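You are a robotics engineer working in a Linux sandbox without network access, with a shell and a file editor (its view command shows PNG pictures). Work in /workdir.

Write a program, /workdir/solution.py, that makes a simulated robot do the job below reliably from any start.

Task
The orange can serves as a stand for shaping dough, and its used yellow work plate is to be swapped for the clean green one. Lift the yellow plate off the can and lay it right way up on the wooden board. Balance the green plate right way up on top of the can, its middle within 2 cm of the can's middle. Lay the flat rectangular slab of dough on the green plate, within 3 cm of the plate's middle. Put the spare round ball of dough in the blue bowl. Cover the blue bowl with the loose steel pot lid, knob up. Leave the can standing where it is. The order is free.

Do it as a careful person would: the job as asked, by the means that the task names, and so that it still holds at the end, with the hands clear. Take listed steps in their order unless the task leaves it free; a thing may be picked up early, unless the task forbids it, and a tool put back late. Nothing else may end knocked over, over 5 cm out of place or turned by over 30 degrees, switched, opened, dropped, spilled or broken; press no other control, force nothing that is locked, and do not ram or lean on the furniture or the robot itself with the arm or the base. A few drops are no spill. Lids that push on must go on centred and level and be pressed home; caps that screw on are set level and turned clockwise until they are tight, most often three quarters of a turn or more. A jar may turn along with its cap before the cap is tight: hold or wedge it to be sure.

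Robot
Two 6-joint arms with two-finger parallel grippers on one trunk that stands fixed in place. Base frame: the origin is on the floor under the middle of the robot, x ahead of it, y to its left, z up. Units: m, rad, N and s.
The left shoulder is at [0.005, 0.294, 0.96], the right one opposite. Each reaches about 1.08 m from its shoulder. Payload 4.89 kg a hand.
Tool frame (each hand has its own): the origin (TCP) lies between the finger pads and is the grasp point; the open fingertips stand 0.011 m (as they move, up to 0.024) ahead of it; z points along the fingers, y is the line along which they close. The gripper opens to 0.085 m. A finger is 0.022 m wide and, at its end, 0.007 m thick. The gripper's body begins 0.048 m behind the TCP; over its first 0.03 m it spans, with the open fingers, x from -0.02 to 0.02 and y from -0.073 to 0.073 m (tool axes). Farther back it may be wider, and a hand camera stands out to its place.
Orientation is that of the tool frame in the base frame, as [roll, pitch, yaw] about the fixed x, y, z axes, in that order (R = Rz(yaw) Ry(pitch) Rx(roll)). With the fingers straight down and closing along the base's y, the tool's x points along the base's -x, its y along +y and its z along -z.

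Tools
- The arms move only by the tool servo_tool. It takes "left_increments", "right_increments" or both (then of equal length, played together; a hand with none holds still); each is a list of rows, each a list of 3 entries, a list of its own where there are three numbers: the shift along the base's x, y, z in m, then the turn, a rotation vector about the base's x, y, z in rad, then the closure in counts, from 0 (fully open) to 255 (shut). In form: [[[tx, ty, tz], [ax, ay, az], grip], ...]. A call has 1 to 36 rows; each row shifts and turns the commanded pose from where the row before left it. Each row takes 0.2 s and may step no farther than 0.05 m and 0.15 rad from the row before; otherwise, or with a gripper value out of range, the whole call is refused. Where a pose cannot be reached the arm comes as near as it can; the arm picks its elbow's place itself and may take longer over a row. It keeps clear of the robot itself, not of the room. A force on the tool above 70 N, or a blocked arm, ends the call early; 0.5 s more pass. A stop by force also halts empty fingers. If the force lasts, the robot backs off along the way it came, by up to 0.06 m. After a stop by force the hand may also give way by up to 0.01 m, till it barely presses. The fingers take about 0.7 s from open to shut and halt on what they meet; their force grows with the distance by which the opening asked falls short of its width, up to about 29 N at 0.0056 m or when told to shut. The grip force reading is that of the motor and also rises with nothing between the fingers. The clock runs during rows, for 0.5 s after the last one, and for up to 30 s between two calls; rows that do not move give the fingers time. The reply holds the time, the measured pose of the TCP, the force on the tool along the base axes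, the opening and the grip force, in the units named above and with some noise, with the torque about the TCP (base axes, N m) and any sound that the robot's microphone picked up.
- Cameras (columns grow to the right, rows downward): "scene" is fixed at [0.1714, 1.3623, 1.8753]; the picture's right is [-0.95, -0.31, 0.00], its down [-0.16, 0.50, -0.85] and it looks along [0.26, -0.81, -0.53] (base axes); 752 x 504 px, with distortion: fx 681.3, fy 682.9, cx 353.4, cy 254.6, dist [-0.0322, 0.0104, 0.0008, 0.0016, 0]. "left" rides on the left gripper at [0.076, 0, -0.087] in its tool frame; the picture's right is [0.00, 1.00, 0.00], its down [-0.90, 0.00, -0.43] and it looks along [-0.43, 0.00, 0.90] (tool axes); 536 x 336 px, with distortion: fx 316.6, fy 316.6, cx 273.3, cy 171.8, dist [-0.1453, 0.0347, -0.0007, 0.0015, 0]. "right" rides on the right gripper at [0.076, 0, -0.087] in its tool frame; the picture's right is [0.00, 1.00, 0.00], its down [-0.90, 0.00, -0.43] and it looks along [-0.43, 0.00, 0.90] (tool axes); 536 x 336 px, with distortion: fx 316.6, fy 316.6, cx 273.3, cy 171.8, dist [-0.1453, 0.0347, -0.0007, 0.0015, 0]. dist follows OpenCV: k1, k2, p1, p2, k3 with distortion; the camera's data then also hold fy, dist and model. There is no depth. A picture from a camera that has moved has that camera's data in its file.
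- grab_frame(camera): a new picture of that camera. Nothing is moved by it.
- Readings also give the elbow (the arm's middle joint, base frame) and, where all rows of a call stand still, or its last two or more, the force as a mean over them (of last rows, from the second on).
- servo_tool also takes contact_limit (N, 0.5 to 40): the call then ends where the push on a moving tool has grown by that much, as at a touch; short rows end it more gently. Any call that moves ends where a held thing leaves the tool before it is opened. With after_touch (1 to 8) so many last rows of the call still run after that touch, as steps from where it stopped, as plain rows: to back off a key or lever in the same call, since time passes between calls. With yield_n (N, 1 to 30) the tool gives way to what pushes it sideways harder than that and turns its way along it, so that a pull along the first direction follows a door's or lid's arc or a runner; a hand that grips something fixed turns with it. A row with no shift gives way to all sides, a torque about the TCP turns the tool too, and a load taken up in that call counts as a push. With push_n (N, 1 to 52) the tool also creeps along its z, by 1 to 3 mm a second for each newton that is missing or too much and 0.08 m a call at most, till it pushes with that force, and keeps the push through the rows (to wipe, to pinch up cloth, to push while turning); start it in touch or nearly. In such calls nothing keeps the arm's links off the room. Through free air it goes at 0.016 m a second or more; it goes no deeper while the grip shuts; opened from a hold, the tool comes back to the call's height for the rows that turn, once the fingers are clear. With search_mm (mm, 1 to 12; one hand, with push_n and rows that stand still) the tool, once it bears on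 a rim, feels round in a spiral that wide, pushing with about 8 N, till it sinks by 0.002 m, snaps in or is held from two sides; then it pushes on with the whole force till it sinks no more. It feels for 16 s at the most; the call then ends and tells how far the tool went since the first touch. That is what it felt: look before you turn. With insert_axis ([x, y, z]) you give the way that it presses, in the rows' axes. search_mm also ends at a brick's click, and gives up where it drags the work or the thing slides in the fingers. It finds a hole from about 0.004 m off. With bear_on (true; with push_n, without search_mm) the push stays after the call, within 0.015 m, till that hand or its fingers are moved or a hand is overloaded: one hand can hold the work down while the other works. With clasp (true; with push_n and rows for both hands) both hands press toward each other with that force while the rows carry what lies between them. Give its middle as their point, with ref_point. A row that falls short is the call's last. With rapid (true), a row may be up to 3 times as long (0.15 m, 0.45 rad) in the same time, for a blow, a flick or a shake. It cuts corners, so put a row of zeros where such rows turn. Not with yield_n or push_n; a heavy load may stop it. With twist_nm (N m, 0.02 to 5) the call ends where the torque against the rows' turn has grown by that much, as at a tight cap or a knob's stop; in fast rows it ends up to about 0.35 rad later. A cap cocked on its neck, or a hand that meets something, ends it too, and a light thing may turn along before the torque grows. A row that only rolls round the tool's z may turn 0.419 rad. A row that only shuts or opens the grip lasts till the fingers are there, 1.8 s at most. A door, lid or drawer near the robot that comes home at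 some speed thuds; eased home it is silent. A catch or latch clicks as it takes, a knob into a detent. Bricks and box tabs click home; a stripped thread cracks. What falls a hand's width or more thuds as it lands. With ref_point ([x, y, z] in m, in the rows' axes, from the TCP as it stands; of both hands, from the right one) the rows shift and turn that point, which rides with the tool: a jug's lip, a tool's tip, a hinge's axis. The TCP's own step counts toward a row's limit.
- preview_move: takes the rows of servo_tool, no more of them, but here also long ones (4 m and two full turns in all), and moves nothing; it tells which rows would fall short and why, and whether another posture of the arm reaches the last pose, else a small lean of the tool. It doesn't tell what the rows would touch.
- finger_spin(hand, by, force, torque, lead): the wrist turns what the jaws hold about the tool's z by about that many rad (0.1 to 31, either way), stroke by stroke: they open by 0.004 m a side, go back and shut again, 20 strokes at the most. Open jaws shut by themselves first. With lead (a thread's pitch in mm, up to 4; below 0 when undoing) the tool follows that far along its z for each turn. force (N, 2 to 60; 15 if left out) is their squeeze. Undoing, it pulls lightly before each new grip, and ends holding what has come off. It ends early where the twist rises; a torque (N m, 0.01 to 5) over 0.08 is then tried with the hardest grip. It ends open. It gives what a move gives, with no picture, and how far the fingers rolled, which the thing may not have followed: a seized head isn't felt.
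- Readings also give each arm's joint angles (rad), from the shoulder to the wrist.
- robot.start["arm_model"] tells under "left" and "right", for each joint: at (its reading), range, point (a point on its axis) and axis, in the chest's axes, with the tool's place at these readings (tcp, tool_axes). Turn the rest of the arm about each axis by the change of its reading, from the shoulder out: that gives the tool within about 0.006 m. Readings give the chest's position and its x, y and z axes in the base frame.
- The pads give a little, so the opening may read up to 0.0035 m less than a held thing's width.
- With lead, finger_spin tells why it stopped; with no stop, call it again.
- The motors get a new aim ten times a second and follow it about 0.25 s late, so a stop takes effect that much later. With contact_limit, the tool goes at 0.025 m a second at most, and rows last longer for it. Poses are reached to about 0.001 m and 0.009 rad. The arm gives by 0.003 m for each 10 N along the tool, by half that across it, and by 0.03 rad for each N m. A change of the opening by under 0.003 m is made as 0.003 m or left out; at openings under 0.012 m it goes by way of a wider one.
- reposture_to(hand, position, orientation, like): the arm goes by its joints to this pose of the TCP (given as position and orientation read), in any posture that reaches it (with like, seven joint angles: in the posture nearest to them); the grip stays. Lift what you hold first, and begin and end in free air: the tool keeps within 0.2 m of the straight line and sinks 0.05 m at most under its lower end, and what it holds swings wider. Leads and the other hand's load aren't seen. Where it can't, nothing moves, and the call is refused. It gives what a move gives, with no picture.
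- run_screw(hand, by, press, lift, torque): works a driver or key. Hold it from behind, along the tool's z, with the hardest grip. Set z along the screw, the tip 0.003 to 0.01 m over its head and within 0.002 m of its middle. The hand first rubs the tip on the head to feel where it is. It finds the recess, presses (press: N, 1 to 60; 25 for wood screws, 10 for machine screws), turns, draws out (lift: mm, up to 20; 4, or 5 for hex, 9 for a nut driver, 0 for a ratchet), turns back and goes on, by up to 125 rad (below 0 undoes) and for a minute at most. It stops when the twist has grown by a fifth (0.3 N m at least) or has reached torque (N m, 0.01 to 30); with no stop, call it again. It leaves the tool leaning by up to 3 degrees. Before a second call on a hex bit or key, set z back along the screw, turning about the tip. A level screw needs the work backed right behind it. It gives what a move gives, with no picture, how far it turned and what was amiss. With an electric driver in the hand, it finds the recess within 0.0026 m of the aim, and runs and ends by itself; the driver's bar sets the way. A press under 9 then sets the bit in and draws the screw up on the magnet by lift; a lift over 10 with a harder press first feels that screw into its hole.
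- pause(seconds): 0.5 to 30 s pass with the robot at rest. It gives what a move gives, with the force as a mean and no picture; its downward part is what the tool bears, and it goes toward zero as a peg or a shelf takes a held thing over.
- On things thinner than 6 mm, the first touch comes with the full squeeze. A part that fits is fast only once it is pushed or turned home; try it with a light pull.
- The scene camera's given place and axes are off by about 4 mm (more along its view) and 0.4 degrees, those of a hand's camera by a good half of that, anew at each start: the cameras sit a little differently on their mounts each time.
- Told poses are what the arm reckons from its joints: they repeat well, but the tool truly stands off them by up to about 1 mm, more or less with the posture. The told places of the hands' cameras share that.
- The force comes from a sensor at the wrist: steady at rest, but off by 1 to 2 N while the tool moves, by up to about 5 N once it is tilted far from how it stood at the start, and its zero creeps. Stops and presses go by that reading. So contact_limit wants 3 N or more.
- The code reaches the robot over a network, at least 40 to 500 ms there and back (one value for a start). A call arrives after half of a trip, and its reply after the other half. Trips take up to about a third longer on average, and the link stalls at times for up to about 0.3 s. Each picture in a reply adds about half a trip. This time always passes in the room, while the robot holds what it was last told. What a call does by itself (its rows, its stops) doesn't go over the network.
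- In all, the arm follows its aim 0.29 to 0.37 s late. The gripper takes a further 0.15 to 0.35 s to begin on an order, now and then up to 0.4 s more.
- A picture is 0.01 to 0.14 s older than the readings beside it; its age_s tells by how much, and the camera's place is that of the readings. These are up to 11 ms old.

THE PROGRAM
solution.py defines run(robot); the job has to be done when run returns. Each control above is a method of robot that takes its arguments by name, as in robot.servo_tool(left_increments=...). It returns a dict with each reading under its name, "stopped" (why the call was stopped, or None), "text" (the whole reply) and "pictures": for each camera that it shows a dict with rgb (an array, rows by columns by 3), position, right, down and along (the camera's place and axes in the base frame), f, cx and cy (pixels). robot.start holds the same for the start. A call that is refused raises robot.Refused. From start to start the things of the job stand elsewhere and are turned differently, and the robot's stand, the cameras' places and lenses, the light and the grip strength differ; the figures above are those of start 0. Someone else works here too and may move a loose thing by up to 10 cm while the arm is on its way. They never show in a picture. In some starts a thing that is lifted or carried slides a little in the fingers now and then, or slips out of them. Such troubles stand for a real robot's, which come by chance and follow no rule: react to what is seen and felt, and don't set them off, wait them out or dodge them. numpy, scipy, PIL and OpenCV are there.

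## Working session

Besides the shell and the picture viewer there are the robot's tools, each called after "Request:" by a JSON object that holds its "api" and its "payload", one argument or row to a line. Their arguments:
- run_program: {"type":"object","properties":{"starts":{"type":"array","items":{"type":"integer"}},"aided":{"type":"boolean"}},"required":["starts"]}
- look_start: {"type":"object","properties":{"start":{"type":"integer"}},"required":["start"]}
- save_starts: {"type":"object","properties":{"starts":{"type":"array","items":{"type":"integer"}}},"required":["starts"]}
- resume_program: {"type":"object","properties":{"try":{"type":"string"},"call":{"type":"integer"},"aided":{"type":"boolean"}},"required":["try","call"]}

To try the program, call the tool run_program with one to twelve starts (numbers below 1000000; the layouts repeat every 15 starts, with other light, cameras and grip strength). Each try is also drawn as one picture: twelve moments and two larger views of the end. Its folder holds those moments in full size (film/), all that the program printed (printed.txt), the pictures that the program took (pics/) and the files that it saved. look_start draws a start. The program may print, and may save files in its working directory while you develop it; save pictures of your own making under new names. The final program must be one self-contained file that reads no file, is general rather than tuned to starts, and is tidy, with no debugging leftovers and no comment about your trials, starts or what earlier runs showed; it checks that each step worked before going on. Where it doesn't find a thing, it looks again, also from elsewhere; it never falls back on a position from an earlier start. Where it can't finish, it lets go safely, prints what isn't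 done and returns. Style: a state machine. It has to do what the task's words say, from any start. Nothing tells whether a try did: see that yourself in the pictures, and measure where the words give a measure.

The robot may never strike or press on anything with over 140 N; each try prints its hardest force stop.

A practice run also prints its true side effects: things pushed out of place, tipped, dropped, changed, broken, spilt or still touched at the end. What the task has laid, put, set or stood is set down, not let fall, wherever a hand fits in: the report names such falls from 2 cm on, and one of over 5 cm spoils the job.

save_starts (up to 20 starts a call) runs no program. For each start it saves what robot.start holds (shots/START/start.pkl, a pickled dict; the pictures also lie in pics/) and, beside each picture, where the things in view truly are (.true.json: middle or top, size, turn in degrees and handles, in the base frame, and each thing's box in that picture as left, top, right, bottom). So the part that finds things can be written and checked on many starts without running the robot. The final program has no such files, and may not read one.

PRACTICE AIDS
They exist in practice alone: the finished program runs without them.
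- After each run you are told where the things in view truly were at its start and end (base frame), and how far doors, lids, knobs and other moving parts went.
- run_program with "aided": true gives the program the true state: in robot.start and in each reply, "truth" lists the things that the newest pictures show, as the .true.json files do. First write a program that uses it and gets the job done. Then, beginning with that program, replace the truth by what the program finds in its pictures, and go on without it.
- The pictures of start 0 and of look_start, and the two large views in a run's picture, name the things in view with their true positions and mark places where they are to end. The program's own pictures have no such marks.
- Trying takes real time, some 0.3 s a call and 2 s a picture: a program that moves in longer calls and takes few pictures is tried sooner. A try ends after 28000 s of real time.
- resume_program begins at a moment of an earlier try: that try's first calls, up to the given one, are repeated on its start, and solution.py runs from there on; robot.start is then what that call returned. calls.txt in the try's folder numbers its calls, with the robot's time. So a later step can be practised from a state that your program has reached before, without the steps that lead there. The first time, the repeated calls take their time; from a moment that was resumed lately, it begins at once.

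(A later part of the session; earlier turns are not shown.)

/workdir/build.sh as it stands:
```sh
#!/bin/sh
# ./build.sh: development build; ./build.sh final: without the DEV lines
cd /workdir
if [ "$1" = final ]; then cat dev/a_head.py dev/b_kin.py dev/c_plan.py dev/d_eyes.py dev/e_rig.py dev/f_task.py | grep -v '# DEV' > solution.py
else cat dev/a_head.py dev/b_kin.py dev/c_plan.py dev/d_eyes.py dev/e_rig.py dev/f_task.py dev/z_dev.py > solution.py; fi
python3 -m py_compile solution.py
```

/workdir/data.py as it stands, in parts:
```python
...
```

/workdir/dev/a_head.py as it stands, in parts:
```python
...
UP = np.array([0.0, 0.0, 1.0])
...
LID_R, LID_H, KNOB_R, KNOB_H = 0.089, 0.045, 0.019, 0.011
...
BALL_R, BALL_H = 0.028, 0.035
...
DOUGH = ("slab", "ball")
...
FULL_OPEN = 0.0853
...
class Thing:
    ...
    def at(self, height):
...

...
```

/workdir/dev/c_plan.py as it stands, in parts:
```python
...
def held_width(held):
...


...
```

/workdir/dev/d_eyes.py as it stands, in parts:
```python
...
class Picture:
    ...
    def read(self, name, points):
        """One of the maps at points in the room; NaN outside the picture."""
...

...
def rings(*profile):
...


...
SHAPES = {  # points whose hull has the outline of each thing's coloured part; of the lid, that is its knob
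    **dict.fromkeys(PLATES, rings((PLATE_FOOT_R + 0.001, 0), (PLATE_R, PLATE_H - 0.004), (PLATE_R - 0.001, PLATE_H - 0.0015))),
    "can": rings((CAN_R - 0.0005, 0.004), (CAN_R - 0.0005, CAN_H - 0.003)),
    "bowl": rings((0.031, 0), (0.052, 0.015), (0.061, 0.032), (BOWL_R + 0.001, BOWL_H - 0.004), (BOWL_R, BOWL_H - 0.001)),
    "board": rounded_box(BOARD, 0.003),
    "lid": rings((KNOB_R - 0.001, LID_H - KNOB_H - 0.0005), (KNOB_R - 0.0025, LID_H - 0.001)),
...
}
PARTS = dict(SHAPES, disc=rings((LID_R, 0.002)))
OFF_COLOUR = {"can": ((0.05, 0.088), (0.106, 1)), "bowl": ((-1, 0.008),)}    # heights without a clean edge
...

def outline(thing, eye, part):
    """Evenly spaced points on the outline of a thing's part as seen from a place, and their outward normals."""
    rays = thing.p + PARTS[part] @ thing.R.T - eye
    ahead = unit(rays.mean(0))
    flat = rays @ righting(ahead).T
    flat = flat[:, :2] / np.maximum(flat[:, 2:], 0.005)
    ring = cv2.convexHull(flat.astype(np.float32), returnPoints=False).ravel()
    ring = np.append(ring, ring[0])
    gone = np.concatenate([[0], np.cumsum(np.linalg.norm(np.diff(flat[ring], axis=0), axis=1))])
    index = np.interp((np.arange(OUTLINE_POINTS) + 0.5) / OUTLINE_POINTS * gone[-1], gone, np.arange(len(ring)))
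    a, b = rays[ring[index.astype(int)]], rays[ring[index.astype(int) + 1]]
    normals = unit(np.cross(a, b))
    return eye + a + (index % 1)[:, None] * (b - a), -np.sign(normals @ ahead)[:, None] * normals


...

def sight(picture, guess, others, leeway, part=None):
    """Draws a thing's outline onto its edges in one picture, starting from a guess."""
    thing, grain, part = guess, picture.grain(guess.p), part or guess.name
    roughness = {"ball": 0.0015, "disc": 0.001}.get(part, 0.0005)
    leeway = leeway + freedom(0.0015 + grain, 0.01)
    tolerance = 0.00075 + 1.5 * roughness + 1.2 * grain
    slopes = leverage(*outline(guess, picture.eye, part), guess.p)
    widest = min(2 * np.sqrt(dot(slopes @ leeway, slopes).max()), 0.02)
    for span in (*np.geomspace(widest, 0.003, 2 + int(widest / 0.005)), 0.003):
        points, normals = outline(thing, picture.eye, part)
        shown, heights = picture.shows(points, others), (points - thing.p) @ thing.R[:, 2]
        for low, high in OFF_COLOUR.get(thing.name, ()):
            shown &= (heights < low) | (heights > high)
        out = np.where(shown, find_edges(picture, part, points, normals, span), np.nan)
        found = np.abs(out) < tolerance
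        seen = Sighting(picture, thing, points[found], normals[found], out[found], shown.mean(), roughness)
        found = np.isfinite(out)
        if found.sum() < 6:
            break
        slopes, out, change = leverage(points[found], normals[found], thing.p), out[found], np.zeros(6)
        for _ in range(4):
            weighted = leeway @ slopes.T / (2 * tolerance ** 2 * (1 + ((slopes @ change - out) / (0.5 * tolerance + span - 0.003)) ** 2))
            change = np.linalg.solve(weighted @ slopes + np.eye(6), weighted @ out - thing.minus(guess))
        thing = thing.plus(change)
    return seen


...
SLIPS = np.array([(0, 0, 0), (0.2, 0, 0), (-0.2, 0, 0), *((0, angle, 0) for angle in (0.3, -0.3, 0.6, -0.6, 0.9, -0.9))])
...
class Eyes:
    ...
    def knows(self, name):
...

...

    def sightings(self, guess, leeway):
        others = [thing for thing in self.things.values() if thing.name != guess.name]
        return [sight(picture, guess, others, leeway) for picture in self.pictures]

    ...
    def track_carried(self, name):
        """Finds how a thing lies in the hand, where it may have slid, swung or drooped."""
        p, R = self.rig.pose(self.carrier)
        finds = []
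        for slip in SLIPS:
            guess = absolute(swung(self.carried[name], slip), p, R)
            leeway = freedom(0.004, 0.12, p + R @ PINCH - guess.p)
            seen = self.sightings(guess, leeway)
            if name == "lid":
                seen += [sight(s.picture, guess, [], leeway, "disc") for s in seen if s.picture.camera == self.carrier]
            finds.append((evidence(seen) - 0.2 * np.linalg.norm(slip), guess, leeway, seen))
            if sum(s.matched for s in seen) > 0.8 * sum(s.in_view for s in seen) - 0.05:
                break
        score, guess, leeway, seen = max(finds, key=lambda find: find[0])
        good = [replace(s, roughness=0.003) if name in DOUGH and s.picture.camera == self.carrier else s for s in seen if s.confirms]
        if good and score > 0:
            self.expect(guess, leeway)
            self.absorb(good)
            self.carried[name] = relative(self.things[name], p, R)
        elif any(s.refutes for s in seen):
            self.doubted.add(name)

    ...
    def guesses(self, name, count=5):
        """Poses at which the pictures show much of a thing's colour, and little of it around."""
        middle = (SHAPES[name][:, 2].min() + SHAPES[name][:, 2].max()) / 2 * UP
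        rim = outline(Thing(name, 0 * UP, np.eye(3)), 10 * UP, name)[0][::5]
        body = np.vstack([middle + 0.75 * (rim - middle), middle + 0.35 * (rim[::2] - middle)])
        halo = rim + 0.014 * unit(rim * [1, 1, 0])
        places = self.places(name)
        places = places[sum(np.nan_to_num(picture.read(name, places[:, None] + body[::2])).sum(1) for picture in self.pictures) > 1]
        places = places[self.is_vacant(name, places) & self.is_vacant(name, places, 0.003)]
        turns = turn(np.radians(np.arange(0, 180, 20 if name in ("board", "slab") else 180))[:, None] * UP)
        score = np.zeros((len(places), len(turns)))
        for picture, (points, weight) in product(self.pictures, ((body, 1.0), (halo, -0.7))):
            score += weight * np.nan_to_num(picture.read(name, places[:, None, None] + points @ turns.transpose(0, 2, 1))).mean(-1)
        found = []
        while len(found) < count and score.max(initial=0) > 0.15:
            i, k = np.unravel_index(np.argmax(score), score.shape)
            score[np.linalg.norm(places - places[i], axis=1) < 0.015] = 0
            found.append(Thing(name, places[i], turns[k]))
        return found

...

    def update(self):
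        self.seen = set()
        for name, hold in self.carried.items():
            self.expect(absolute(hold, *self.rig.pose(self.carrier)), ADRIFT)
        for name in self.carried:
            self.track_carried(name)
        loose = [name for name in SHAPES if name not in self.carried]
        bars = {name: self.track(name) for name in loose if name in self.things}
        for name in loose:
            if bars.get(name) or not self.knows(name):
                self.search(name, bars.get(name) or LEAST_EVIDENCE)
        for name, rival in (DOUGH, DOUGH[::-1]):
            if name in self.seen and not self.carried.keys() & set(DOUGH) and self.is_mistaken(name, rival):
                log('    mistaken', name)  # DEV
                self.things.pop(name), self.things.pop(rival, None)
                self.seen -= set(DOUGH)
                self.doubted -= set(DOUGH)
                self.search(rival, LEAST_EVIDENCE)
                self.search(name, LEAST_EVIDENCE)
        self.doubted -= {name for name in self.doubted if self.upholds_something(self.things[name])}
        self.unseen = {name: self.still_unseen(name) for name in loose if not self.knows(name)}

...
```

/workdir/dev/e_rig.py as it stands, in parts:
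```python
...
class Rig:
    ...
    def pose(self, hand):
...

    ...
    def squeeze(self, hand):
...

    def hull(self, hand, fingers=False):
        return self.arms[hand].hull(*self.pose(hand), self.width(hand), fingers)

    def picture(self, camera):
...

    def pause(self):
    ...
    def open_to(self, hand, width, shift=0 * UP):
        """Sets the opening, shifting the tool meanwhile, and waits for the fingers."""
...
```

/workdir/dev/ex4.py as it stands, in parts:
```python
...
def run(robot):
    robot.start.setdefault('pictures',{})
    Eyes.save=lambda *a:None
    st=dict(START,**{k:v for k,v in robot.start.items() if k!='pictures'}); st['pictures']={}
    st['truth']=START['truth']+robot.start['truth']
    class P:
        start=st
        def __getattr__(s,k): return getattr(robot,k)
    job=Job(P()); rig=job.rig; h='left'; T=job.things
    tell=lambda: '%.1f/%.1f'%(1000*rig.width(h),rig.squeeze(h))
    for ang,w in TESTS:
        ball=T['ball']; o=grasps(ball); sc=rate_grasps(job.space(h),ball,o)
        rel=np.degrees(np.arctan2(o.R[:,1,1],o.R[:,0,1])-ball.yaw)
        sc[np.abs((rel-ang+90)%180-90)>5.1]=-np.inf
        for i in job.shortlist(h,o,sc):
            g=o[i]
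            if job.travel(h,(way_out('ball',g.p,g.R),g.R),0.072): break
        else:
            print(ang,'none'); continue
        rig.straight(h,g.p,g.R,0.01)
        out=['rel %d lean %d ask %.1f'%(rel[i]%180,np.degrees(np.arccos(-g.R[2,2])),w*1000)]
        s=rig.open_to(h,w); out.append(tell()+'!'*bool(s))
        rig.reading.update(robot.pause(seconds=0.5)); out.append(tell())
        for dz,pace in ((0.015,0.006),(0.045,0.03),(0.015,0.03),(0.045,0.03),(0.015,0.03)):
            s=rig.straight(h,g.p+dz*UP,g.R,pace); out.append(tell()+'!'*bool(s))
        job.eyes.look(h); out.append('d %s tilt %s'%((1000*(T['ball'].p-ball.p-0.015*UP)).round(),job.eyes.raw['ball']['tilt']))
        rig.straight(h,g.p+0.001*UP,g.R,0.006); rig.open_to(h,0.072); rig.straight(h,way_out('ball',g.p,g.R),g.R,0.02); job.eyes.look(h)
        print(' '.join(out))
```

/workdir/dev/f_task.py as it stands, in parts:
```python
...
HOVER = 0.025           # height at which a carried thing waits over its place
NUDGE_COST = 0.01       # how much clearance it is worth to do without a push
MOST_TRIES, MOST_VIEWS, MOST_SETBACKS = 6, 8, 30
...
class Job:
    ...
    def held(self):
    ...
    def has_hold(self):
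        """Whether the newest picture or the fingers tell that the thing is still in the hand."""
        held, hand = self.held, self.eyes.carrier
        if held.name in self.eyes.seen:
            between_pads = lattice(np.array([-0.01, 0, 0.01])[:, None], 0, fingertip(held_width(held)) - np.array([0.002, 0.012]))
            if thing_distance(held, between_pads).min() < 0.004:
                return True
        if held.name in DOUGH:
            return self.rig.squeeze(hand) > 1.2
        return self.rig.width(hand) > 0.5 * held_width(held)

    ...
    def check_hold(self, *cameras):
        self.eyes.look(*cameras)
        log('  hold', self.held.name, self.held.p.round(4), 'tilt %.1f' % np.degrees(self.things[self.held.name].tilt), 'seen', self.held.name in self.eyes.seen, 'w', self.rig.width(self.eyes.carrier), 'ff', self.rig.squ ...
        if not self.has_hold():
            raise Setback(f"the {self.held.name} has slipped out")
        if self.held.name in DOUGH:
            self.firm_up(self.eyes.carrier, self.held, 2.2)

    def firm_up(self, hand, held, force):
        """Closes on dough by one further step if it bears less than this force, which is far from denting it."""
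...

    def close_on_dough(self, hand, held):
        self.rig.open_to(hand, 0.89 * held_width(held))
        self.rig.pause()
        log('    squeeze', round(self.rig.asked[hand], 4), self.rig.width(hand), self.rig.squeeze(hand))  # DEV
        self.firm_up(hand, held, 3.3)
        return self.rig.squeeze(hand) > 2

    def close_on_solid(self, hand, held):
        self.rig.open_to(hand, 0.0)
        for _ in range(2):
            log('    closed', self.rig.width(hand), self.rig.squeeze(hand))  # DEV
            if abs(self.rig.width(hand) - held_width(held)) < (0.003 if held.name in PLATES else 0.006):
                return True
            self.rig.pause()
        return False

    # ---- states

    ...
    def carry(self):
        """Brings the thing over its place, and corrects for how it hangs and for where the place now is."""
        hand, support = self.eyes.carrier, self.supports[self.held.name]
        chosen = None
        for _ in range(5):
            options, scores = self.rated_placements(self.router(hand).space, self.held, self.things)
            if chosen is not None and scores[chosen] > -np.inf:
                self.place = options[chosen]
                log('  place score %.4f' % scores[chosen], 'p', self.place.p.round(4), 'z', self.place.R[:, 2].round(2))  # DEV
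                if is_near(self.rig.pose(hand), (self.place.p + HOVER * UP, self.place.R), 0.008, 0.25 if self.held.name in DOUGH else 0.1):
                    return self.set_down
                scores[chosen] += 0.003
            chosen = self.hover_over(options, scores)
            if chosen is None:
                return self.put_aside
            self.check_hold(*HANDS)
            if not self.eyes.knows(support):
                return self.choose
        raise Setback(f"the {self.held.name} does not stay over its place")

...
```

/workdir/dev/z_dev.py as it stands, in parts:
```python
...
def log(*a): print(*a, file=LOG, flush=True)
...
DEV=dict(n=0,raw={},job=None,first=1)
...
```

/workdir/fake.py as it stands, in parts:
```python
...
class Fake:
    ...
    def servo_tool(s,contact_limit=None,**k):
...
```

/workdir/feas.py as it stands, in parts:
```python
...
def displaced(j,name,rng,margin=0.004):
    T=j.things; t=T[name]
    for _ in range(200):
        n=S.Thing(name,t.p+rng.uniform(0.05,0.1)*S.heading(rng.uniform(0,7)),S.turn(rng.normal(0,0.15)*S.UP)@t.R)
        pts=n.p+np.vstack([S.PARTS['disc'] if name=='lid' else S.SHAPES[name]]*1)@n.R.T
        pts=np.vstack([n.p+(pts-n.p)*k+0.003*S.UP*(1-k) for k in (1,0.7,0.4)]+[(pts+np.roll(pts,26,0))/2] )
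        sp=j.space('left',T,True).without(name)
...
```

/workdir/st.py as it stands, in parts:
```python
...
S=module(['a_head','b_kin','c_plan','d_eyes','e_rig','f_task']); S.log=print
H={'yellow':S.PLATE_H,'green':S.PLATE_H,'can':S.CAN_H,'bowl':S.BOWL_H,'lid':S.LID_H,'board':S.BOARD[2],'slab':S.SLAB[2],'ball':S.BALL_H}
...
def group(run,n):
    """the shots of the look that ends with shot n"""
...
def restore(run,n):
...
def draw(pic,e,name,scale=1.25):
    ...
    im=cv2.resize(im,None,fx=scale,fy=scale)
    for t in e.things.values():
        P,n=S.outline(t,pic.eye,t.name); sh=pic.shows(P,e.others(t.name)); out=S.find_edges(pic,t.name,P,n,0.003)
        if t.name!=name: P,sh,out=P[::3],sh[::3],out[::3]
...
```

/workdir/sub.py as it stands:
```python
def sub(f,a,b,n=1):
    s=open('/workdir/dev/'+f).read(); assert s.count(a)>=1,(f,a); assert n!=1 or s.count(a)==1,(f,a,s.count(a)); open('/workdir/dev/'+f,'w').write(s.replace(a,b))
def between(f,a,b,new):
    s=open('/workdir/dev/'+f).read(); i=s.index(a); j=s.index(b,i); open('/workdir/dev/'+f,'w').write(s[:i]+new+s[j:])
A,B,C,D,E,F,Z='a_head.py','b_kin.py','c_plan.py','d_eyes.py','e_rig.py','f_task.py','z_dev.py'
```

```bash
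cd /workdir && cat > solution.py <<'EOF'
def run(robot):
    h='right'
    def go(w,pause=True):
        c=int(round(255*(1-w/0.0853)))
        r=robot.servo_tool(right_increments=[[[0,0,0],[0,0,0],c]]); a=r[h+'_grip_width']; f=r[h+'_finger_force']
        if not pause: return
        r=robot.pause(seconds=0.6); b=r[h+'_grip_width']
        print('%s%.1f/%.1f'%('(%.1f/%.1f)'%(a*1e3,f) if abs(a-b)>0.0005 else '',b*1e3,r[h+'_finger_force']),end=' ')
    for ask in (0.0465,0.0455,0.0445,0.0435,0.0425):
        print('\nask',ask,end=': ')
        for k in range(14):
            go(ask); go((0.07,0.061,0.053)[k%3],False)
EOF
```

```text
(no output)
```

Request:
{"api": "resume_program", "payload": {
  "try": "016_start7",
  "call": 77
}}

```text
start 7: the program ran to its end; ended at 459 s after 210 calls; force stops 0; side effects: dough slab broken; picture: runs/020_start7/film.png
truly, at the start (base frame, m): fruit plate middle [0.73, -0.02, 1.026], turned -90.0 degrees; wooden board middle [0.71, 0.2, 0.908], turned 0.0 degrees; bread plate middle [0.7, -0.25, 0.964], turned -90.0 degrees; peach can middle [0.73, -0.02, 0.957], turned -90.0 degrees; dough slab middle [0.839, -0.173, 0.909], turned -92.0 degrees; dough ball middle [0.907, -0.127, 0.917], turned -91.0 degrees; soup bowl middle [0.7, -0.25, 0.931], turned -90.0 degrees; pot lid middle [0.895, 0.04, 0.922], turned -90.0 degrees; oven function knob middle [0.541, -0.577, 1.18], turned to 0.0 degrees (shut 0.0, open 120.0); strainer middle [0.75, -0.423, 1.291], turned -90.0 degrees; silicone pot grip middle [0.5, -0.542, 1.051], turned -90.0 degrees; silicone pot grip middle [0.5, -0.625, 1.051], turned -90.0 degrees; microwave door middle [0.478, -0.686, 1.391], turned to 0.0 degrees (shut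 0.0, open 100.0)
truly, at the end (base frame, m): fruit plate middle [0.712, 0.201, 0.927], turned -78.0 degrees; wooden board middle [0.71, 0.2, 0.908], turned 0.0 degrees; bread plate middle [0.732, -0.02, 1.026], turned -87.0 degrees; peach can middle [0.73, -0.02, 0.957], turned -90.0 degrees; dough slab middle [0.84, -0.173, 0.909], turned -93.0 degrees; dough ball middle [0.907, -0.127, 0.917], turned -91.0 degrees; soup bowl middle [0.7, -0.25, 0.931], turned -90.0 degrees; pot lid middle [0.895, 0.04, 0.922], turned -90.0 degrees; spoon crock middle [1.045, -0.2, 0.975], turned -90.0 degrees; utensil unit top drawer middle [0.794, -0.215, 0.719], slid to 0.0 (shut 0.0, open 0.43); wooden spoon middle [0.997, -0.198, 1.05], turned -162.0 degrees; salt jar middle [1.06, -0.035, 0.975], turned -90.0 degrees; wooden spatula middle [1.044, -0.136, 1.073], turned -154.0 degrees; salt jar lid middle [1.06, -0.035, 1.066], turned -90.0 degrees; wooden spoon middle [1.051, -0.273, 1.089], turned -147.0 degrees; utensil unit second drawer middle [0.795, -0.215, 0.539], slid to 0.0 (shut 0.0, open 0.43)
truly, parts that move: oven function knob turns from 0 (shut) to 120 (open) degrees: 0 at the start, 0 to 0 on the way, 0 at the end; microwave door turns from 0 (shut) to 100 (open) degrees: 0 at the start, 0 to 0 on the way, 0 at the end; utensil unit top drawer slides from 0 (shut) to 430 (open) mm: 0 at the start, 0 to 0 on the way, 0 at the end; utensil unit second drawer slides from 0 (shut) to 430 (open) mm: 0 at the start, 0 to 0 on the way, 0 at the end

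ask 0.0465: 46.4/1.6 (47.3/2.0)46.8/1.0 46.0/0.9 46.4/1.2 46.8/0.8 46.0/1.2 45.6/1.1 46.0/1.0 46.4/1.0 46.8/0.8 46.8/0.9 46.4/1.0 45.6/1.5 45.6/1.0 
ask 0.0455: 45.1/2.0 45.6/1.0 46.0/1.2 44.9/1.6 45.6/0.4 44.9/1.8 44.9/1.0 44.9/1.3 44.9/1.0 44.9/0.8 45.1/1.7 45.6/0.9 46.0/1.0 46.0/0.9 
ask 0.0445: 43.7/2.2 44.9/0.7 43.9/1.5 43.7/1.9 43.7/1.7 43.9/1.7 44.4/0.9 44.9/0.9 43.7/1.5 43.7/1.7 43.9/1.5 (43.7/2.9)43.2/1.8 44.9/1.3 43.7/2.5 
ask 0.0435: 43.9/1.4 43.9/2.1 42.0/3.1 42.0/2.7 42.0/3.1 43.7/2.1 42.4/2.6 43.9/1.9 43.7/1.5 42.8/2.3 42.4/2.7 43.9/1.5 42.0/3.0 43.9/1.8 
ask 0.0425: 41.3/3.7 43.2/1.9 42.8/1.9 41.3/3.3 43.2/2.5 42.4/1.5 (43.7/1.6)43.2/0.6 42.8/1.2 41.5/2.0 42.0/1.4 42.8/1.6 41.3/1.6 42.8/1.8 43.2/1.0
```

```bash
cd /workdir; for r in 013_start0 013_start2; do grep -h -i "squeeze\|hold ball\|hold slab\|closed\|plan ball\|plan slab\|SETB" runs/$r/log.txt runs/$r/printed.txt 2>/dev/null | grep -v "closed 0.00" | cut -c1-130 | head -16; done; for r in 008_start2 009_start14 010_start14 011_start12 012_start12; do echo $r; head -c 700 runs/$r/printed.txt; echo; done; grep -n "hold yellow" runs/016_start4/log.txt | head -6 | cut -c1-110
```

```text
  plan slab left score 0.0112 w 0.070 p [ 0.7517 -0.2239  0.927 ] z [ 0.03 -0.38 -0.93] y [ 1.    0.09 -0.  ]
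    squeeze 0.0445 0.044 2.5
  hold slab [0.0029 0.0008 0.029 ] tilt 1.4 seen True w 0.0435 ff 2.3
  hold slab [0.0029 0.0009 0.0271] tilt 4.6 seen True w 0.0435 ff 3.1
  hold slab [ 0.003  -0.      0.0272] tilt 1.8 seen True w 0.044 ff 2.5
  hold slab [0.0032 0.0004 0.0274] tilt 0.6 seen True w 0.0435 ff 2.3
  hold slab [0.0019 0.002  0.0272] tilt 3.0 seen True w 0.0435 ff 2.4
  plan ball left score -0.0008 w 0.072 p [ 0.8055 -0.0783  0.9224] z [ 0.12  0.04 -0.99] y [-0.34  0.94 -0.  ]
    squeeze 0.0463 0.0467 2.2
SETBACK in lift: stopped in row 4 (left hand): the held thing left the tool; the commanded pose is now the measured one
  hold ball [ 0.0022 -0.001   0.0239] seen True w 0.0464 ff 1.3
  hold ball [ 0.0022 -0.001   0.0239] tilt 9.8 seen False w 0.0456 ff 0.9
SETBACK in carry: the ball has slipped out
  hold ball [ 0.0022 -0.001   0.0239] seen False w 0.0456 ff 0.0
    closed 0.0381 28.8
Setback in lift: stopped in row 4 (left hand): the held thing left the tool; the commanded pose is now the measured one
  plan slab right score 0.0082 w 0.070 p [ 0.8026 -0.1196  0.9276] z [-0.16  0.01 -0.99] y [ 0.41 -0.91 -0.07]
    squeeze 0.0445 0.0451 2.5
  hold slab [-0.0037  0.0011  0.0334] tilt 4.6 seen True w 0.0448 ff 1.7
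  hold slab [-0.0079 -0.0009  0.0362] tilt 3.2 seen True w 0.0448 ff 2.1
  hold slab [-0.009  -0.0018  0.0374] tilt 1.3 seen True w 0.0448 ff 1.7
  hold slab [-0.0098 -0.0021  0.0375] tilt 1.8 seen True w 0.0448 ff 1.4
  hold slab [-0.0091  0.0011  0.0376] tilt 6.1 seen True w 0.0448 ff 1.3
  hold slab [-0.0088  0.0003  0.0364] tilt 0.3 seen True w 0.0448 ff 2.2
SETBACK in carry: the slab does not stay over its place
  hold slab [-0.0072 -0.0004  0.0345] seen True w 0.0448 ff 1.4
  hold slab [-0.0082 -0.0009  0.0357] tilt 1.0 seen True w 0.0448 ff 2.3
  hold slab [-0.009  -0.0015  0.0365] tilt 1.2 seen True w 0.0448 ff 1.7
  hold slab [-0.0092 -0.0022  0.0362] tilt 1.6 seen True w 0.0448 ff 1.7
  hold slab [-0.0099 -0.0006  0.0366] tilt 1.8 seen True w 0.0448 ff 1.7
  hold slab [-0.0083 -0.0016  0.0374] tilt 3.8 seen True w 0.0448 ff 1.5
SETBACK in carry: the slab does not stay over its place
008_start2
0.053 52.8/0.4 52.8/0.5 52.8/0.9 lift 52.8/0.3 z0.917 52.8/0.0
0.0515 49.6/1.3 49.9/1.5 49.9/0.7 lift 52.5/0.1! z0.917 52.5/0.1
0.05 49.9/1.6 49.9/1.3 49.9/1.1 lift 49.6/0.0! z0.917 49.9/2.2
0.0485 44.5/17.5 48.6/1.3 48.6/1.2 lift 48.6/1.5! z0.918 48.6/1.4
0.047 47.7/1.6 47.7/2.2 47.7/1.8 lift 46.7/0.4! z0.918 48.0/4.5

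009_start14
0.053 53.1/1.6 53.6/0.8 53.6/1.8 lift 53.1/1.7! z0.918 53.1/1.4
0.0515 52.5/2.0 52.5/2.5 52.5/2.2 lift 51.2/0.4! z0.917 51.5/1.2
0.05 49.9/1.4 49.9/1.0 49.9/0.8 lift 49.6/0.0! z0.917 49.9/0.9
0.0485 48.8/0.0 48.8/0.0 48.8/0.0 lift 48.8/0.0 z0.917 48.8/0.1
0.047 46.7/0.0 46.7/0.1 46.7/0.1 lift 46.7/0.0 z0.917 46.7/0.3

010_start14
['stopped', 'text', 'every row is in reach', 'truth', 'pictures']
65.6:85.1/0.1 67.3:49.3/3.8 73.1:49.6/3.2 75.2:49.3/2.9 z0.928 76.7:49.3/2.7 77.9:49.3/2.9 79.1:49.3/3.1 80.3:49.3/3.0 81.6:49.3/3.2 82.8:49.3/2.2 [0.858, -0.127, 0.928]14
every row is in reach

011_start12
rel 1 lean 0 ask 47.0 48.6/3.6 49.3/4.4 48.6/3.8 48.6/3.7 48.6/3.7 48.6/3.7 48.6/3.7 d [ 0.  0. -1.] tilt 13
rel 21 lean 0 ask 47.0 47.9/2.7 47.9/1.4 47.3/0.1! 47.3/0.0 48.3/2.3 47.3/0.1 47.3/0.3 d [ -3.   2. -15.] tilt 13
rel 41 lean 0 ask 47.0 48.6/2.9 47.6/2.0 56.7/0.1! 47.3/0.0! 47.6/1.8 47.3/0.1 47.6/1.8 d [ -1.   1. -15.] tilt 5
rel 64 lean 0 ask 47.0 48.6/3.0 48.6/2.4 47.3/0.0! 47.3/0.0 47.3/0.3 47.3/0.1 47.3/0.5 d [ -1.   1. -15.] tilt 13
rel 76 lean 0 ask 47.0 49.3/3.6 49.3/3.9 48.6/3.1 48.6/2.9 48.6/2.5 48.6/2.8 48.6/3.0 d [ 4. -2. -1.] tilt 10
rel 97 lean 0 ask 47.0 49.7/4.6 49.7/4.7 49.3/2.7 49.3/3.1 49.3/3.4 49.3/3.1 49.3/3.5 d [ 2.  0. -1.] tilt 11
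rel 116 lean 0 ask 47.0 49.3/
012_start12
rel 41 lean 7 ask 47.0 48.3/3.3 47.9/3.1 47.9/2.2 47.9/1.8 47.9/1.9 47.9/1.7 47.9/1.5 d [ 1. -1. -1.] tilt 13
rel 19 lean 0 ask 47.0 47.6/3.3 47.6/1.9 47.6/1.6 47.6/1.8 47.6/1.8 47.6/1.8 47.6/2.0 d [ 2. -1.  0.] tilt 14
rel 62 lean 0 ask 47.0 48.6/3.6 48.6/2.9 48.3/2.1 48.3/1.8 48.3/2.3 48.3/2.4 48.3/2.0 d [ 3.  0. -1.] tilt 13
rel 41 lean 0 ask 47.0 47.9/3.1 47.9/2.7 47.9/2.2 47.9/1.6 47.9/2.1 47.9/2.1 47.9/2.1 d [ 2. -1. -1.] tilt 13
rel 179 lean 0 ask 47.0 49.3/3.7 57.0/0.0 48.6/3.6 48.6/3.3 48.6/3.2 48.6/3.9 48.6/3.4 d [ 1.  1. -2.] tilt 13
rel 99 lean 0 ask 47.0 49.3/4.1 49.3/4.0 48.6/3.5 48.6/3.4 48.6/3.4 48.6/3.4 48.6/4.0 d [ 0.  0. -2.] tilt 13

30:  hold yellow [-0.0013 -0.0124  0.0951] tilt 4.7 seen True w 0.004 ff 28.4
35:  hold yellow [0.009  0.0056 0.1102] tilt 16.5 seen True w 0.0029 ff 26.4
39:  hold yellow [0.0027 0.0094 0.1139] seen True w 0.0029 ff 25.8
43:  hold yellow [0.014  0.015  0.1095] tilt 23.4 seen True w 0.0025 ff 25.9
48:  hold yellow [0.014  0.015  0.1095] seen False w 0.0 ff 25.0
67:  hold yellow [-0.001  -0.0129  0.0932] tilt 15.8 seen True w 0.0047 ff 28.8
```

```bash
cd /workdir && ./build.sh && python3 st.py view/a.png 016_start8:56:slab:r 016_start8:58:slab:r 016_start8:60:slab:lr 016_start7:66:slab:lr 2>&1 | cut -c1-200
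```

```text
016_start8:56:slab:r err [-1.  -0.9  1.6] tilt 13 0 seen True doubted set() [('l', 0.53, 0.63), ('r', 0.32, 0.7)]
016_start8:58:slab:r err [ 0.7 -1.9  2. ] tilt 21 0 seen True doubted set() [('l', 0.47, 0.52), ('r', 0.23, 0.68)]
    found slab [ 0.737 -0.025  1.019] adrift 0.96 [('l', 0.85, 0.87), ('r', 0.85, 0.95)]
016_start8:60:slab:lr err [-0.7 -0.6 -1.6] tilt 20 0 seen True doubted set() [('l', 0.75, 0.9), ('r', 0.68, 1.0)]
016_start7:66:slab:lr err [ 0.9 -2.  -0.1] tilt 49 0 seen True doubted set() [('l', 0.0, 0.07), ('r', 0.47, 0.6)]
```

View /workdir/view/a.png

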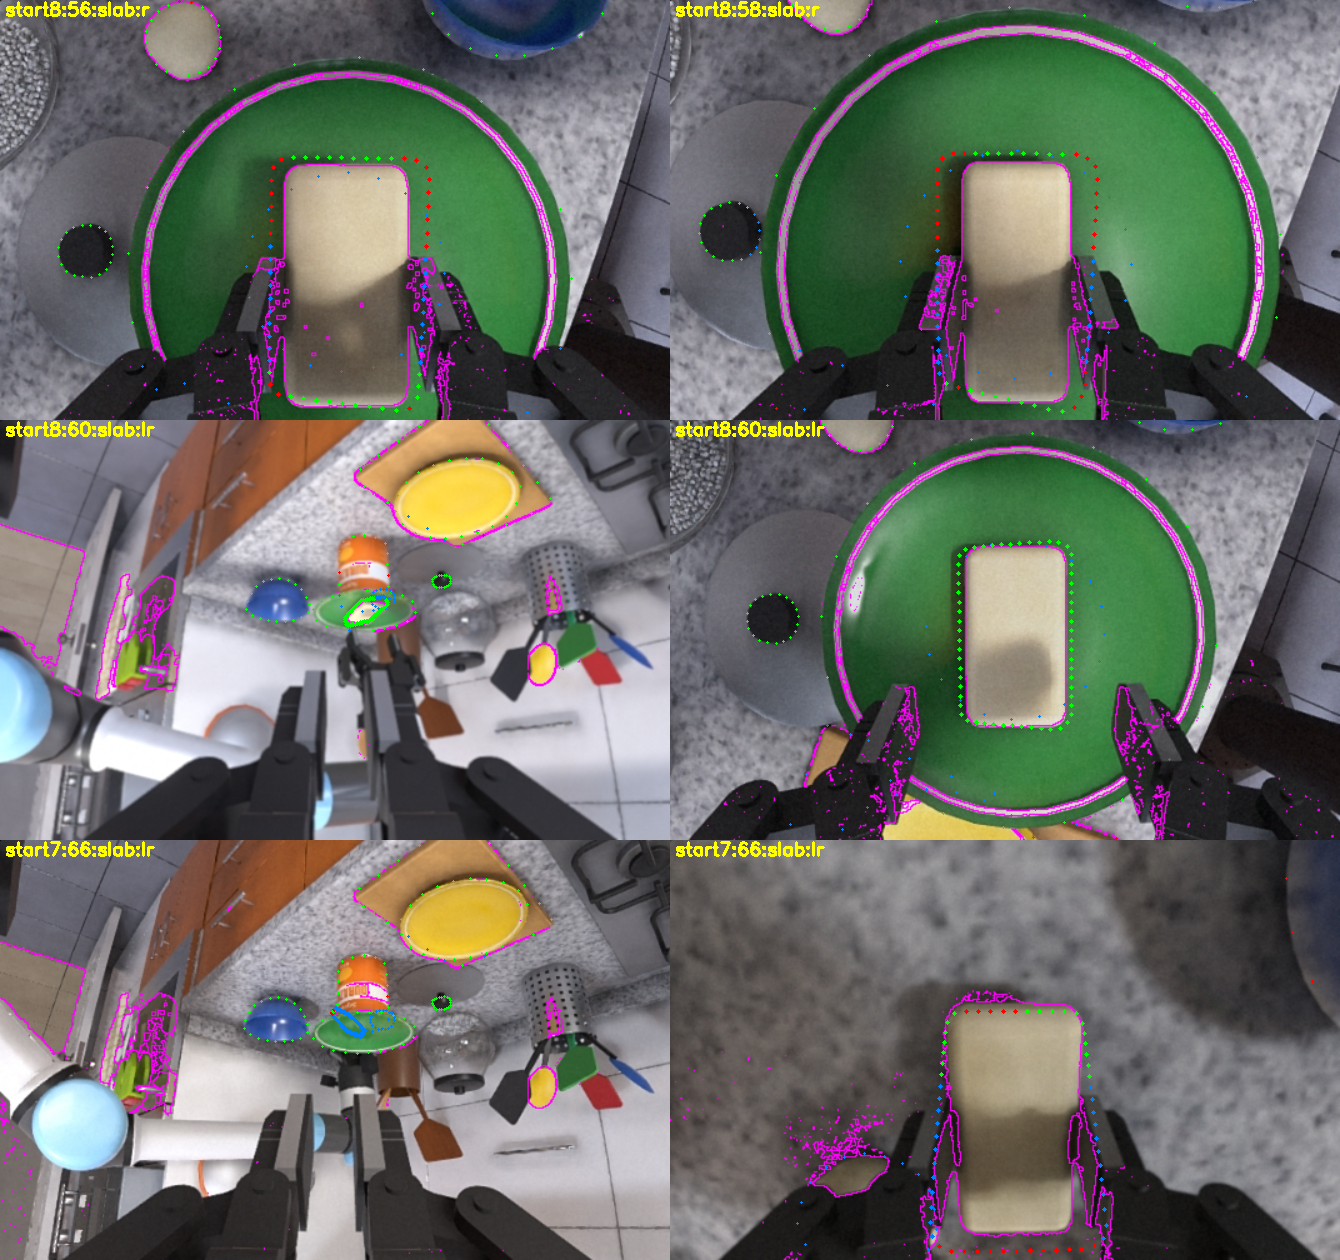

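```bash
cd /workdir && grep -n "bal:[0-9]*?" runs/016_start4/log.txt | sed -n '1,12p' | cut -c1-130; sed -n '/STATE carry (.lid/,/STATE release/p' runs/016_start4/log.txt | grep "travel\|rrt" | cut -c1-220; sed -n '/STATE reach (.ball/,/SETB/p' runs/016_start4/log.txt | grep "travel\|rrt" | cut -c1-220 | head
```

```text
182:  look 100 lrs 0.2s yel:2+ gre:1+ can:2+ bow:1+ boa:2+ lid:1+ bal:146?h(165) sla:2+
280:  look 165 lr 0.3s yel:2+ gre:1+ can:1+ bow:1+ boa:2+ lid:4+h(1) bal:3? sla:1+
282:  look 167 lr 0.2s yel:2+ gre:2+ can:1+ bow:2+ boa:2+ lid:1+h(2) bal:3? sla:1+
287:  look 169 lr 0.2s yel:2+ gre:2+ can:1+ bow:2. boa:2+ lid:1+h(0) bal:3? sla:2+
290:  look 171 lr 0.2s yel:2+ gre:2+ can:1+ bow:2. boa:2+ lid:2+ bal:3? sla:2+
295:  look 174 lrs 0.4s yel:2+ gre:1+ can:1+ bow:2. boa:2+ lid:2+ bal:3? sla:1+
300:  look 177 lrs 0.5s yel:2+ gre:1+ can:1+ bow:2. boa:2+ lid:2+ bal:? sla:1+
305:  look 180 lrs 0.5s yel:2+ gre:1+ can:1+ bow:2. boa:2+ lid:2+ bal:? sla:1+
310:  look 183 lrs 0.5s yel:2+ gre:1+ can:1+ bow:2. boa:2+ lid:1+ bal:? sla:1+
315:  look 186 lrs 0.4s yel:2+ gre:1+ can:1+ bow:2. boa:2+ lid:1+ bal:? sla:1+
321:  look 189 lrs 0.5s yel:2+ gre:1+ can:1+ bow:2+ boa:2+ lid:1+ bal:? sla:1+
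326:  look 192 lrs 0.5s yel:2+ gre:1+ can:1+ bow:2. boa:2+ lid:1+ bal:? sla:1+
    rrt 70
  travel right [ 0.651 -0.3    1.043] legs [(10, 0.004), (7, 0.0089), (10, 0.0112), (13, 0.0139), (15, 0.013), (26, 0.0153), (99, 0.0287), (57, 0.0387), (25, 0.0129)]
    rrt 100
  travel right [ 0.652 -0.297  1.041] legs [(68, 0.0106), (102, 0.0406), (25, 0.0222), (13, 0.0127)]
  travel right [ 0.808 -0.141  1.081] legs [(74, 0.019)]
  travel right [ 0.857 -0.176  0.971] legs [(140, 0.0205), (5, 0.0163)]
    rrt 0
  travel right [ 0.659 -0.307  0.96 ] legs [(35, 0.0139), (18, 0.0278), (33, 0.0216), (4, 0.0135)]
    rrt 12
  travel right [ 0.658 -0.308  0.961] legs [(25, 0.0133), (27, 0.0233), (118, 0.0194), (5, 0.013)]
  travel left [ 0.508 -0.175  1.084] legs [(230, 0.0217)]
  travel left [ 0.543 -0.212  0.971] legs [(182, 0.0206)]
  travel left [ 0.66  -0.307  0.961] legs [(30, 0.0165), (33, 0.0216), (5, 0.0137)]
    rrt 21
```

```bash
cd /workdir && python3 - <<'EOF'
from sub import *
between(F,'''        if self.held.name in DOUGH:
            self.firm_up(''','    def close_on_solid','''
    def close_on_dough(self, hand, held):
        """Closes only a little short of the dough's width, and afresh a little further while that is too loose."""
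        part, firm = SQUEEZES[held.name]
        width = part * held_width(held)
        for again in range(3):
            if again:
                self.rig.open_to(hand, min(held_width(held) + 0.008, FULL_OPEN))
            self.rig.open_to(hand, width)
            force = self.rig.mean_squeeze(hand)
            log('    squeeze', round(width, 4), self.rig.width(hand), round(force, 1))  # DEV
            if force > firm:
                return True
            width -= min(0.0015 * (firm + 0.8 - force), 0.003)
        return force > 0.6 * firm

''')
sub(F,"return self.rig.squeeze(hand) > 1.2","return self.rig.squeeze(hand) > 0.6")
sub(F,"NUDGE_COST =",'''SQUEEZES = {"slab": (0.89, 1.7), "ball": (0.91, 2.7)}    # first opening by the width, and the force (N) that holds
NUDGE_COST =''')
sub(E,'''    def hull(self''','''    def mean_squeeze(self, hand):
        forces = []
        for _ in range(3):
            self.pause()
            forces.append(self.squeeze(hand))
        return np.mean(forces)

    def hull(self''')
sub(E,"seconds=0.6","seconds=0.5")
# squashed outlines
sub(D,'''def outline(thing, eye, part):
    """Evenly spaced points on the outline of a thing's part as seen from a place, and their outward normals."""
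    rays = thing.p + PARTS[part] @ thing.R.T - eye''','''def squashed(held, width):
    """The shape of a held thing, which is as narrow as the fingers' opening if it is dough."""
    shape, axis = SHAPES[held.name], held.R[1]
    strain = np.clip(1 - width / held_width(held), 0, 0.3) if held.name in DOUGH else 0
    return shape - strain * np.outer((shape - shape.mean(0)) @ axis, axis)


def outline(thing, eye, shape):
    """Evenly spaced points on the outline of a shape on a thing as seen from a place, and their outward normals."""
    rays = thing.p + shape @ thing.R.T - eye''')
sub(D,'''def sight(picture, guess, others, leeway, part=None):
    """Draws a thing's outline onto its edges in one picture, starting from a guess."""
    thing, grain, part = guess, picture.grain(guess.p), part or guess.name
''','''def sight(picture, guess, others, leeway, shape=None, part=None):
    """Draws a thing's outline onto its edges in one picture, starting from a guess."""
    thing, grain, part = guess, picture.grain(guess.p), part or guess.name
    shape = SHAPES[part] if shape is None else shape
''')
sub(D,"outline(guess, picture.eye, part)","outline(guess, picture.eye, shape)")
sub(D,"outline(thing, picture.eye, part)","outline(thing, picture.eye, shape)")
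sub(D,"10 * UP, name)[0]","10 * UP, SHAPES[name])[0]")
sub(D,'PARTS = dict(SHAPES, disc=rings((LID_R, 0.002)))','LID_RIM = rings((LID_R, 0.002))')
sub(D,'''    def sightings(self, guess, leeway):''','''    def sightings(self, guess, leeway, shape=None):''')
sub(D,"return [sight(picture, guess, others, leeway) for","return [sight(picture, guess, others, leeway, shape) for")
sub(D,'''        finds = []
        for slip in SLIPS:''','''        shape = squashed(self.carried[name], self.rig.width(self.carrier)) if name == next(iter(self.carried)) else None
        finds = []
        for slip in SLIPS:''')
sub(D,'''            seen = self.sightings(guess, leeway)
            if name == "lid":
                seen += [sight(s.picture, guess, [], leeway, "disc")''','''            seen = self.sightings(guess, leeway, shape)
            if name == "lid":
                seen += [sight(s.picture, guess, [], leeway, LID_RIM, "disc")''')
sub(D,"loose = [name for name in SHAPES if name not in self.carried]","loose = [name for name in SHAPES if name not in self.carried and not self.is_covered(name)]")
sub(D,'''    def update(self):''','''    def is_covered(self, name):
        """Whether this is the ball with the lid close above it, in whose shadow no picture tells of it."""
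        if name != "ball" or not (self.knows("ball") and self.knows("lid")):
            return False
        offset = self.things["lid"].p - self.things["ball"].p
        return np.hypot(*offset[:2]) < LID_R + BALL_R and offset[2] > BALL_H

    def update(self):''')
sub(F,'''                    return self.set_down
                scores[chosen] += 0.003
''','''                    return self.set_down
            if chosen is not None:
                scores -= 0.01 * Rotation.from_matrix(options.R @ self.rig.pose(hand)[1].T).magnitude()
                scores[chosen] += 0.002
''')
EOF
sed -i "s/S.outline(t,pic.eye,t.name)/S.outline(t,pic.eye,S.squashed(e.carried[t.name],e.rig.width(e.carrier)) if t.name in e.carried else S.SHAPES[t.name])/" st.py; sed -i "s/S.PARTS\['disc'\]/S.LID_RIM/" feas.py
./build.sh; grep -n PARTS solution.py; cat > t3.py <<'EOF'
from st import *
import re
S.log=lambda *a:None
for run in sys.argv[2:]:
    o=run; prev=None
    for m in re.finditer(r'look (\d+) \w+ .*%s:\d*[+?.]h'%sys.argv[1][:3],open(f'runs/{run}/log.txt').read()):
        n=int(m.group(1)); e,d=restore(run,n); nm=sys.argv[1]
        if nm not in e.carried: continue
        if prev and prev[0]>=n-3: e.carried[nm]=prev[1]
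        e.update(); t=e.things[nm]; prev=n,e.carried[nm]
        o+=' %d:%.0f/%s(%.0f)%s'%(n,np.degrees(t.tilt),d['truth'][nm]['tilt'],1e3*np.linalg.norm(t.at(H[nm]/2)-d['truth'][nm]['centre']),'' if nm in e.seen else '?')
    print(o)
EOF
python3 t3.py slab 016_start{1,3,4,6,7,8} 013_start2
```

```text
016_start1 31:10/0(11) 33:10/0(176)? 36:10/0(176)? 47:1/0(1) 49:3/0(1) 51:3/2(2) 53:2/2(1) 55:1/1(1) 57:2/0(1) 67:5/4(2) 69:3/2(2) 71:2/0(3) 73:3/1(1) 75:1/1(2) 105:1/1(2) 107:8/9(4) 109:1/0(3) 141:1/1(2) 143:6/8(2) 145:1/0(2)
016_start3 30:0/0(1)? 32:3/0(2) 34:3/0(2) 36:2/0(1) 38:4/1(2) 40:3/2(2) 50:3/0(1) 52:1/0(2) 54:3/1(2) 56:2/1(2) 58:2/0(2) 68:3/4(1) 70:4/2(2) 72:14/0(11) 74:6/0(1) 76:6/1(1)
016_start4 67:4/3(1) 69:5/3(1) 71:2/1(1) 73:1/0(1)
016_start6 46:3/0(4) 48:2/0(3) 50:2/0(2) 52:2/1(2) 54:2/0(2)
016_start7 66:1/0(2) 68:0/0(2) 70:2/1(2) 73:2/1(2) 75:3/1(2) 77:8/3(3) 79:2/0(2)
016_start8 50:0/0(1) 52:1/0(1) 54:2/0(1) 56:3/0(1) 58:3/0(1)
013_start2 28:7/6(3) 30:2/2(1) 32:5/4(1) 34:4/6(1) 36:4/8(2) 38:7/5(2) 41:8/5(2) 43:7/5(1) 45:6/5(2) 47:6/6(2) 49:4/6(2) 51:7/8(2) 54:8/8(2) 56:3/5(3) 58:2/0(3) 68:4/3(1) 70:2/0(2) 72:0/1(2)
```

```bash
cd /workdir && cat > sm.sh <<'EOF'
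#!/bin/sh
# compact digest of a run's logs
for d in runs/$1_start*; do echo "== $d: $(grep -c 'STATE grasp' $d/log.txt) grasps, $(grep -c 'STATE seek' $d/log.txt) seeks, $(grep -c 'STATE nudge' $d/log.txt) nudges; $(awk '/plan (slab|ball)/{n=$2} /squeeze/{printf "%s %.1f>%.1f/%s ", n, $2*1000,$3*1000,$4}' $d/log.txt)"; done
EOF
chmod +x sm.sh
```

```text
(no output)
```

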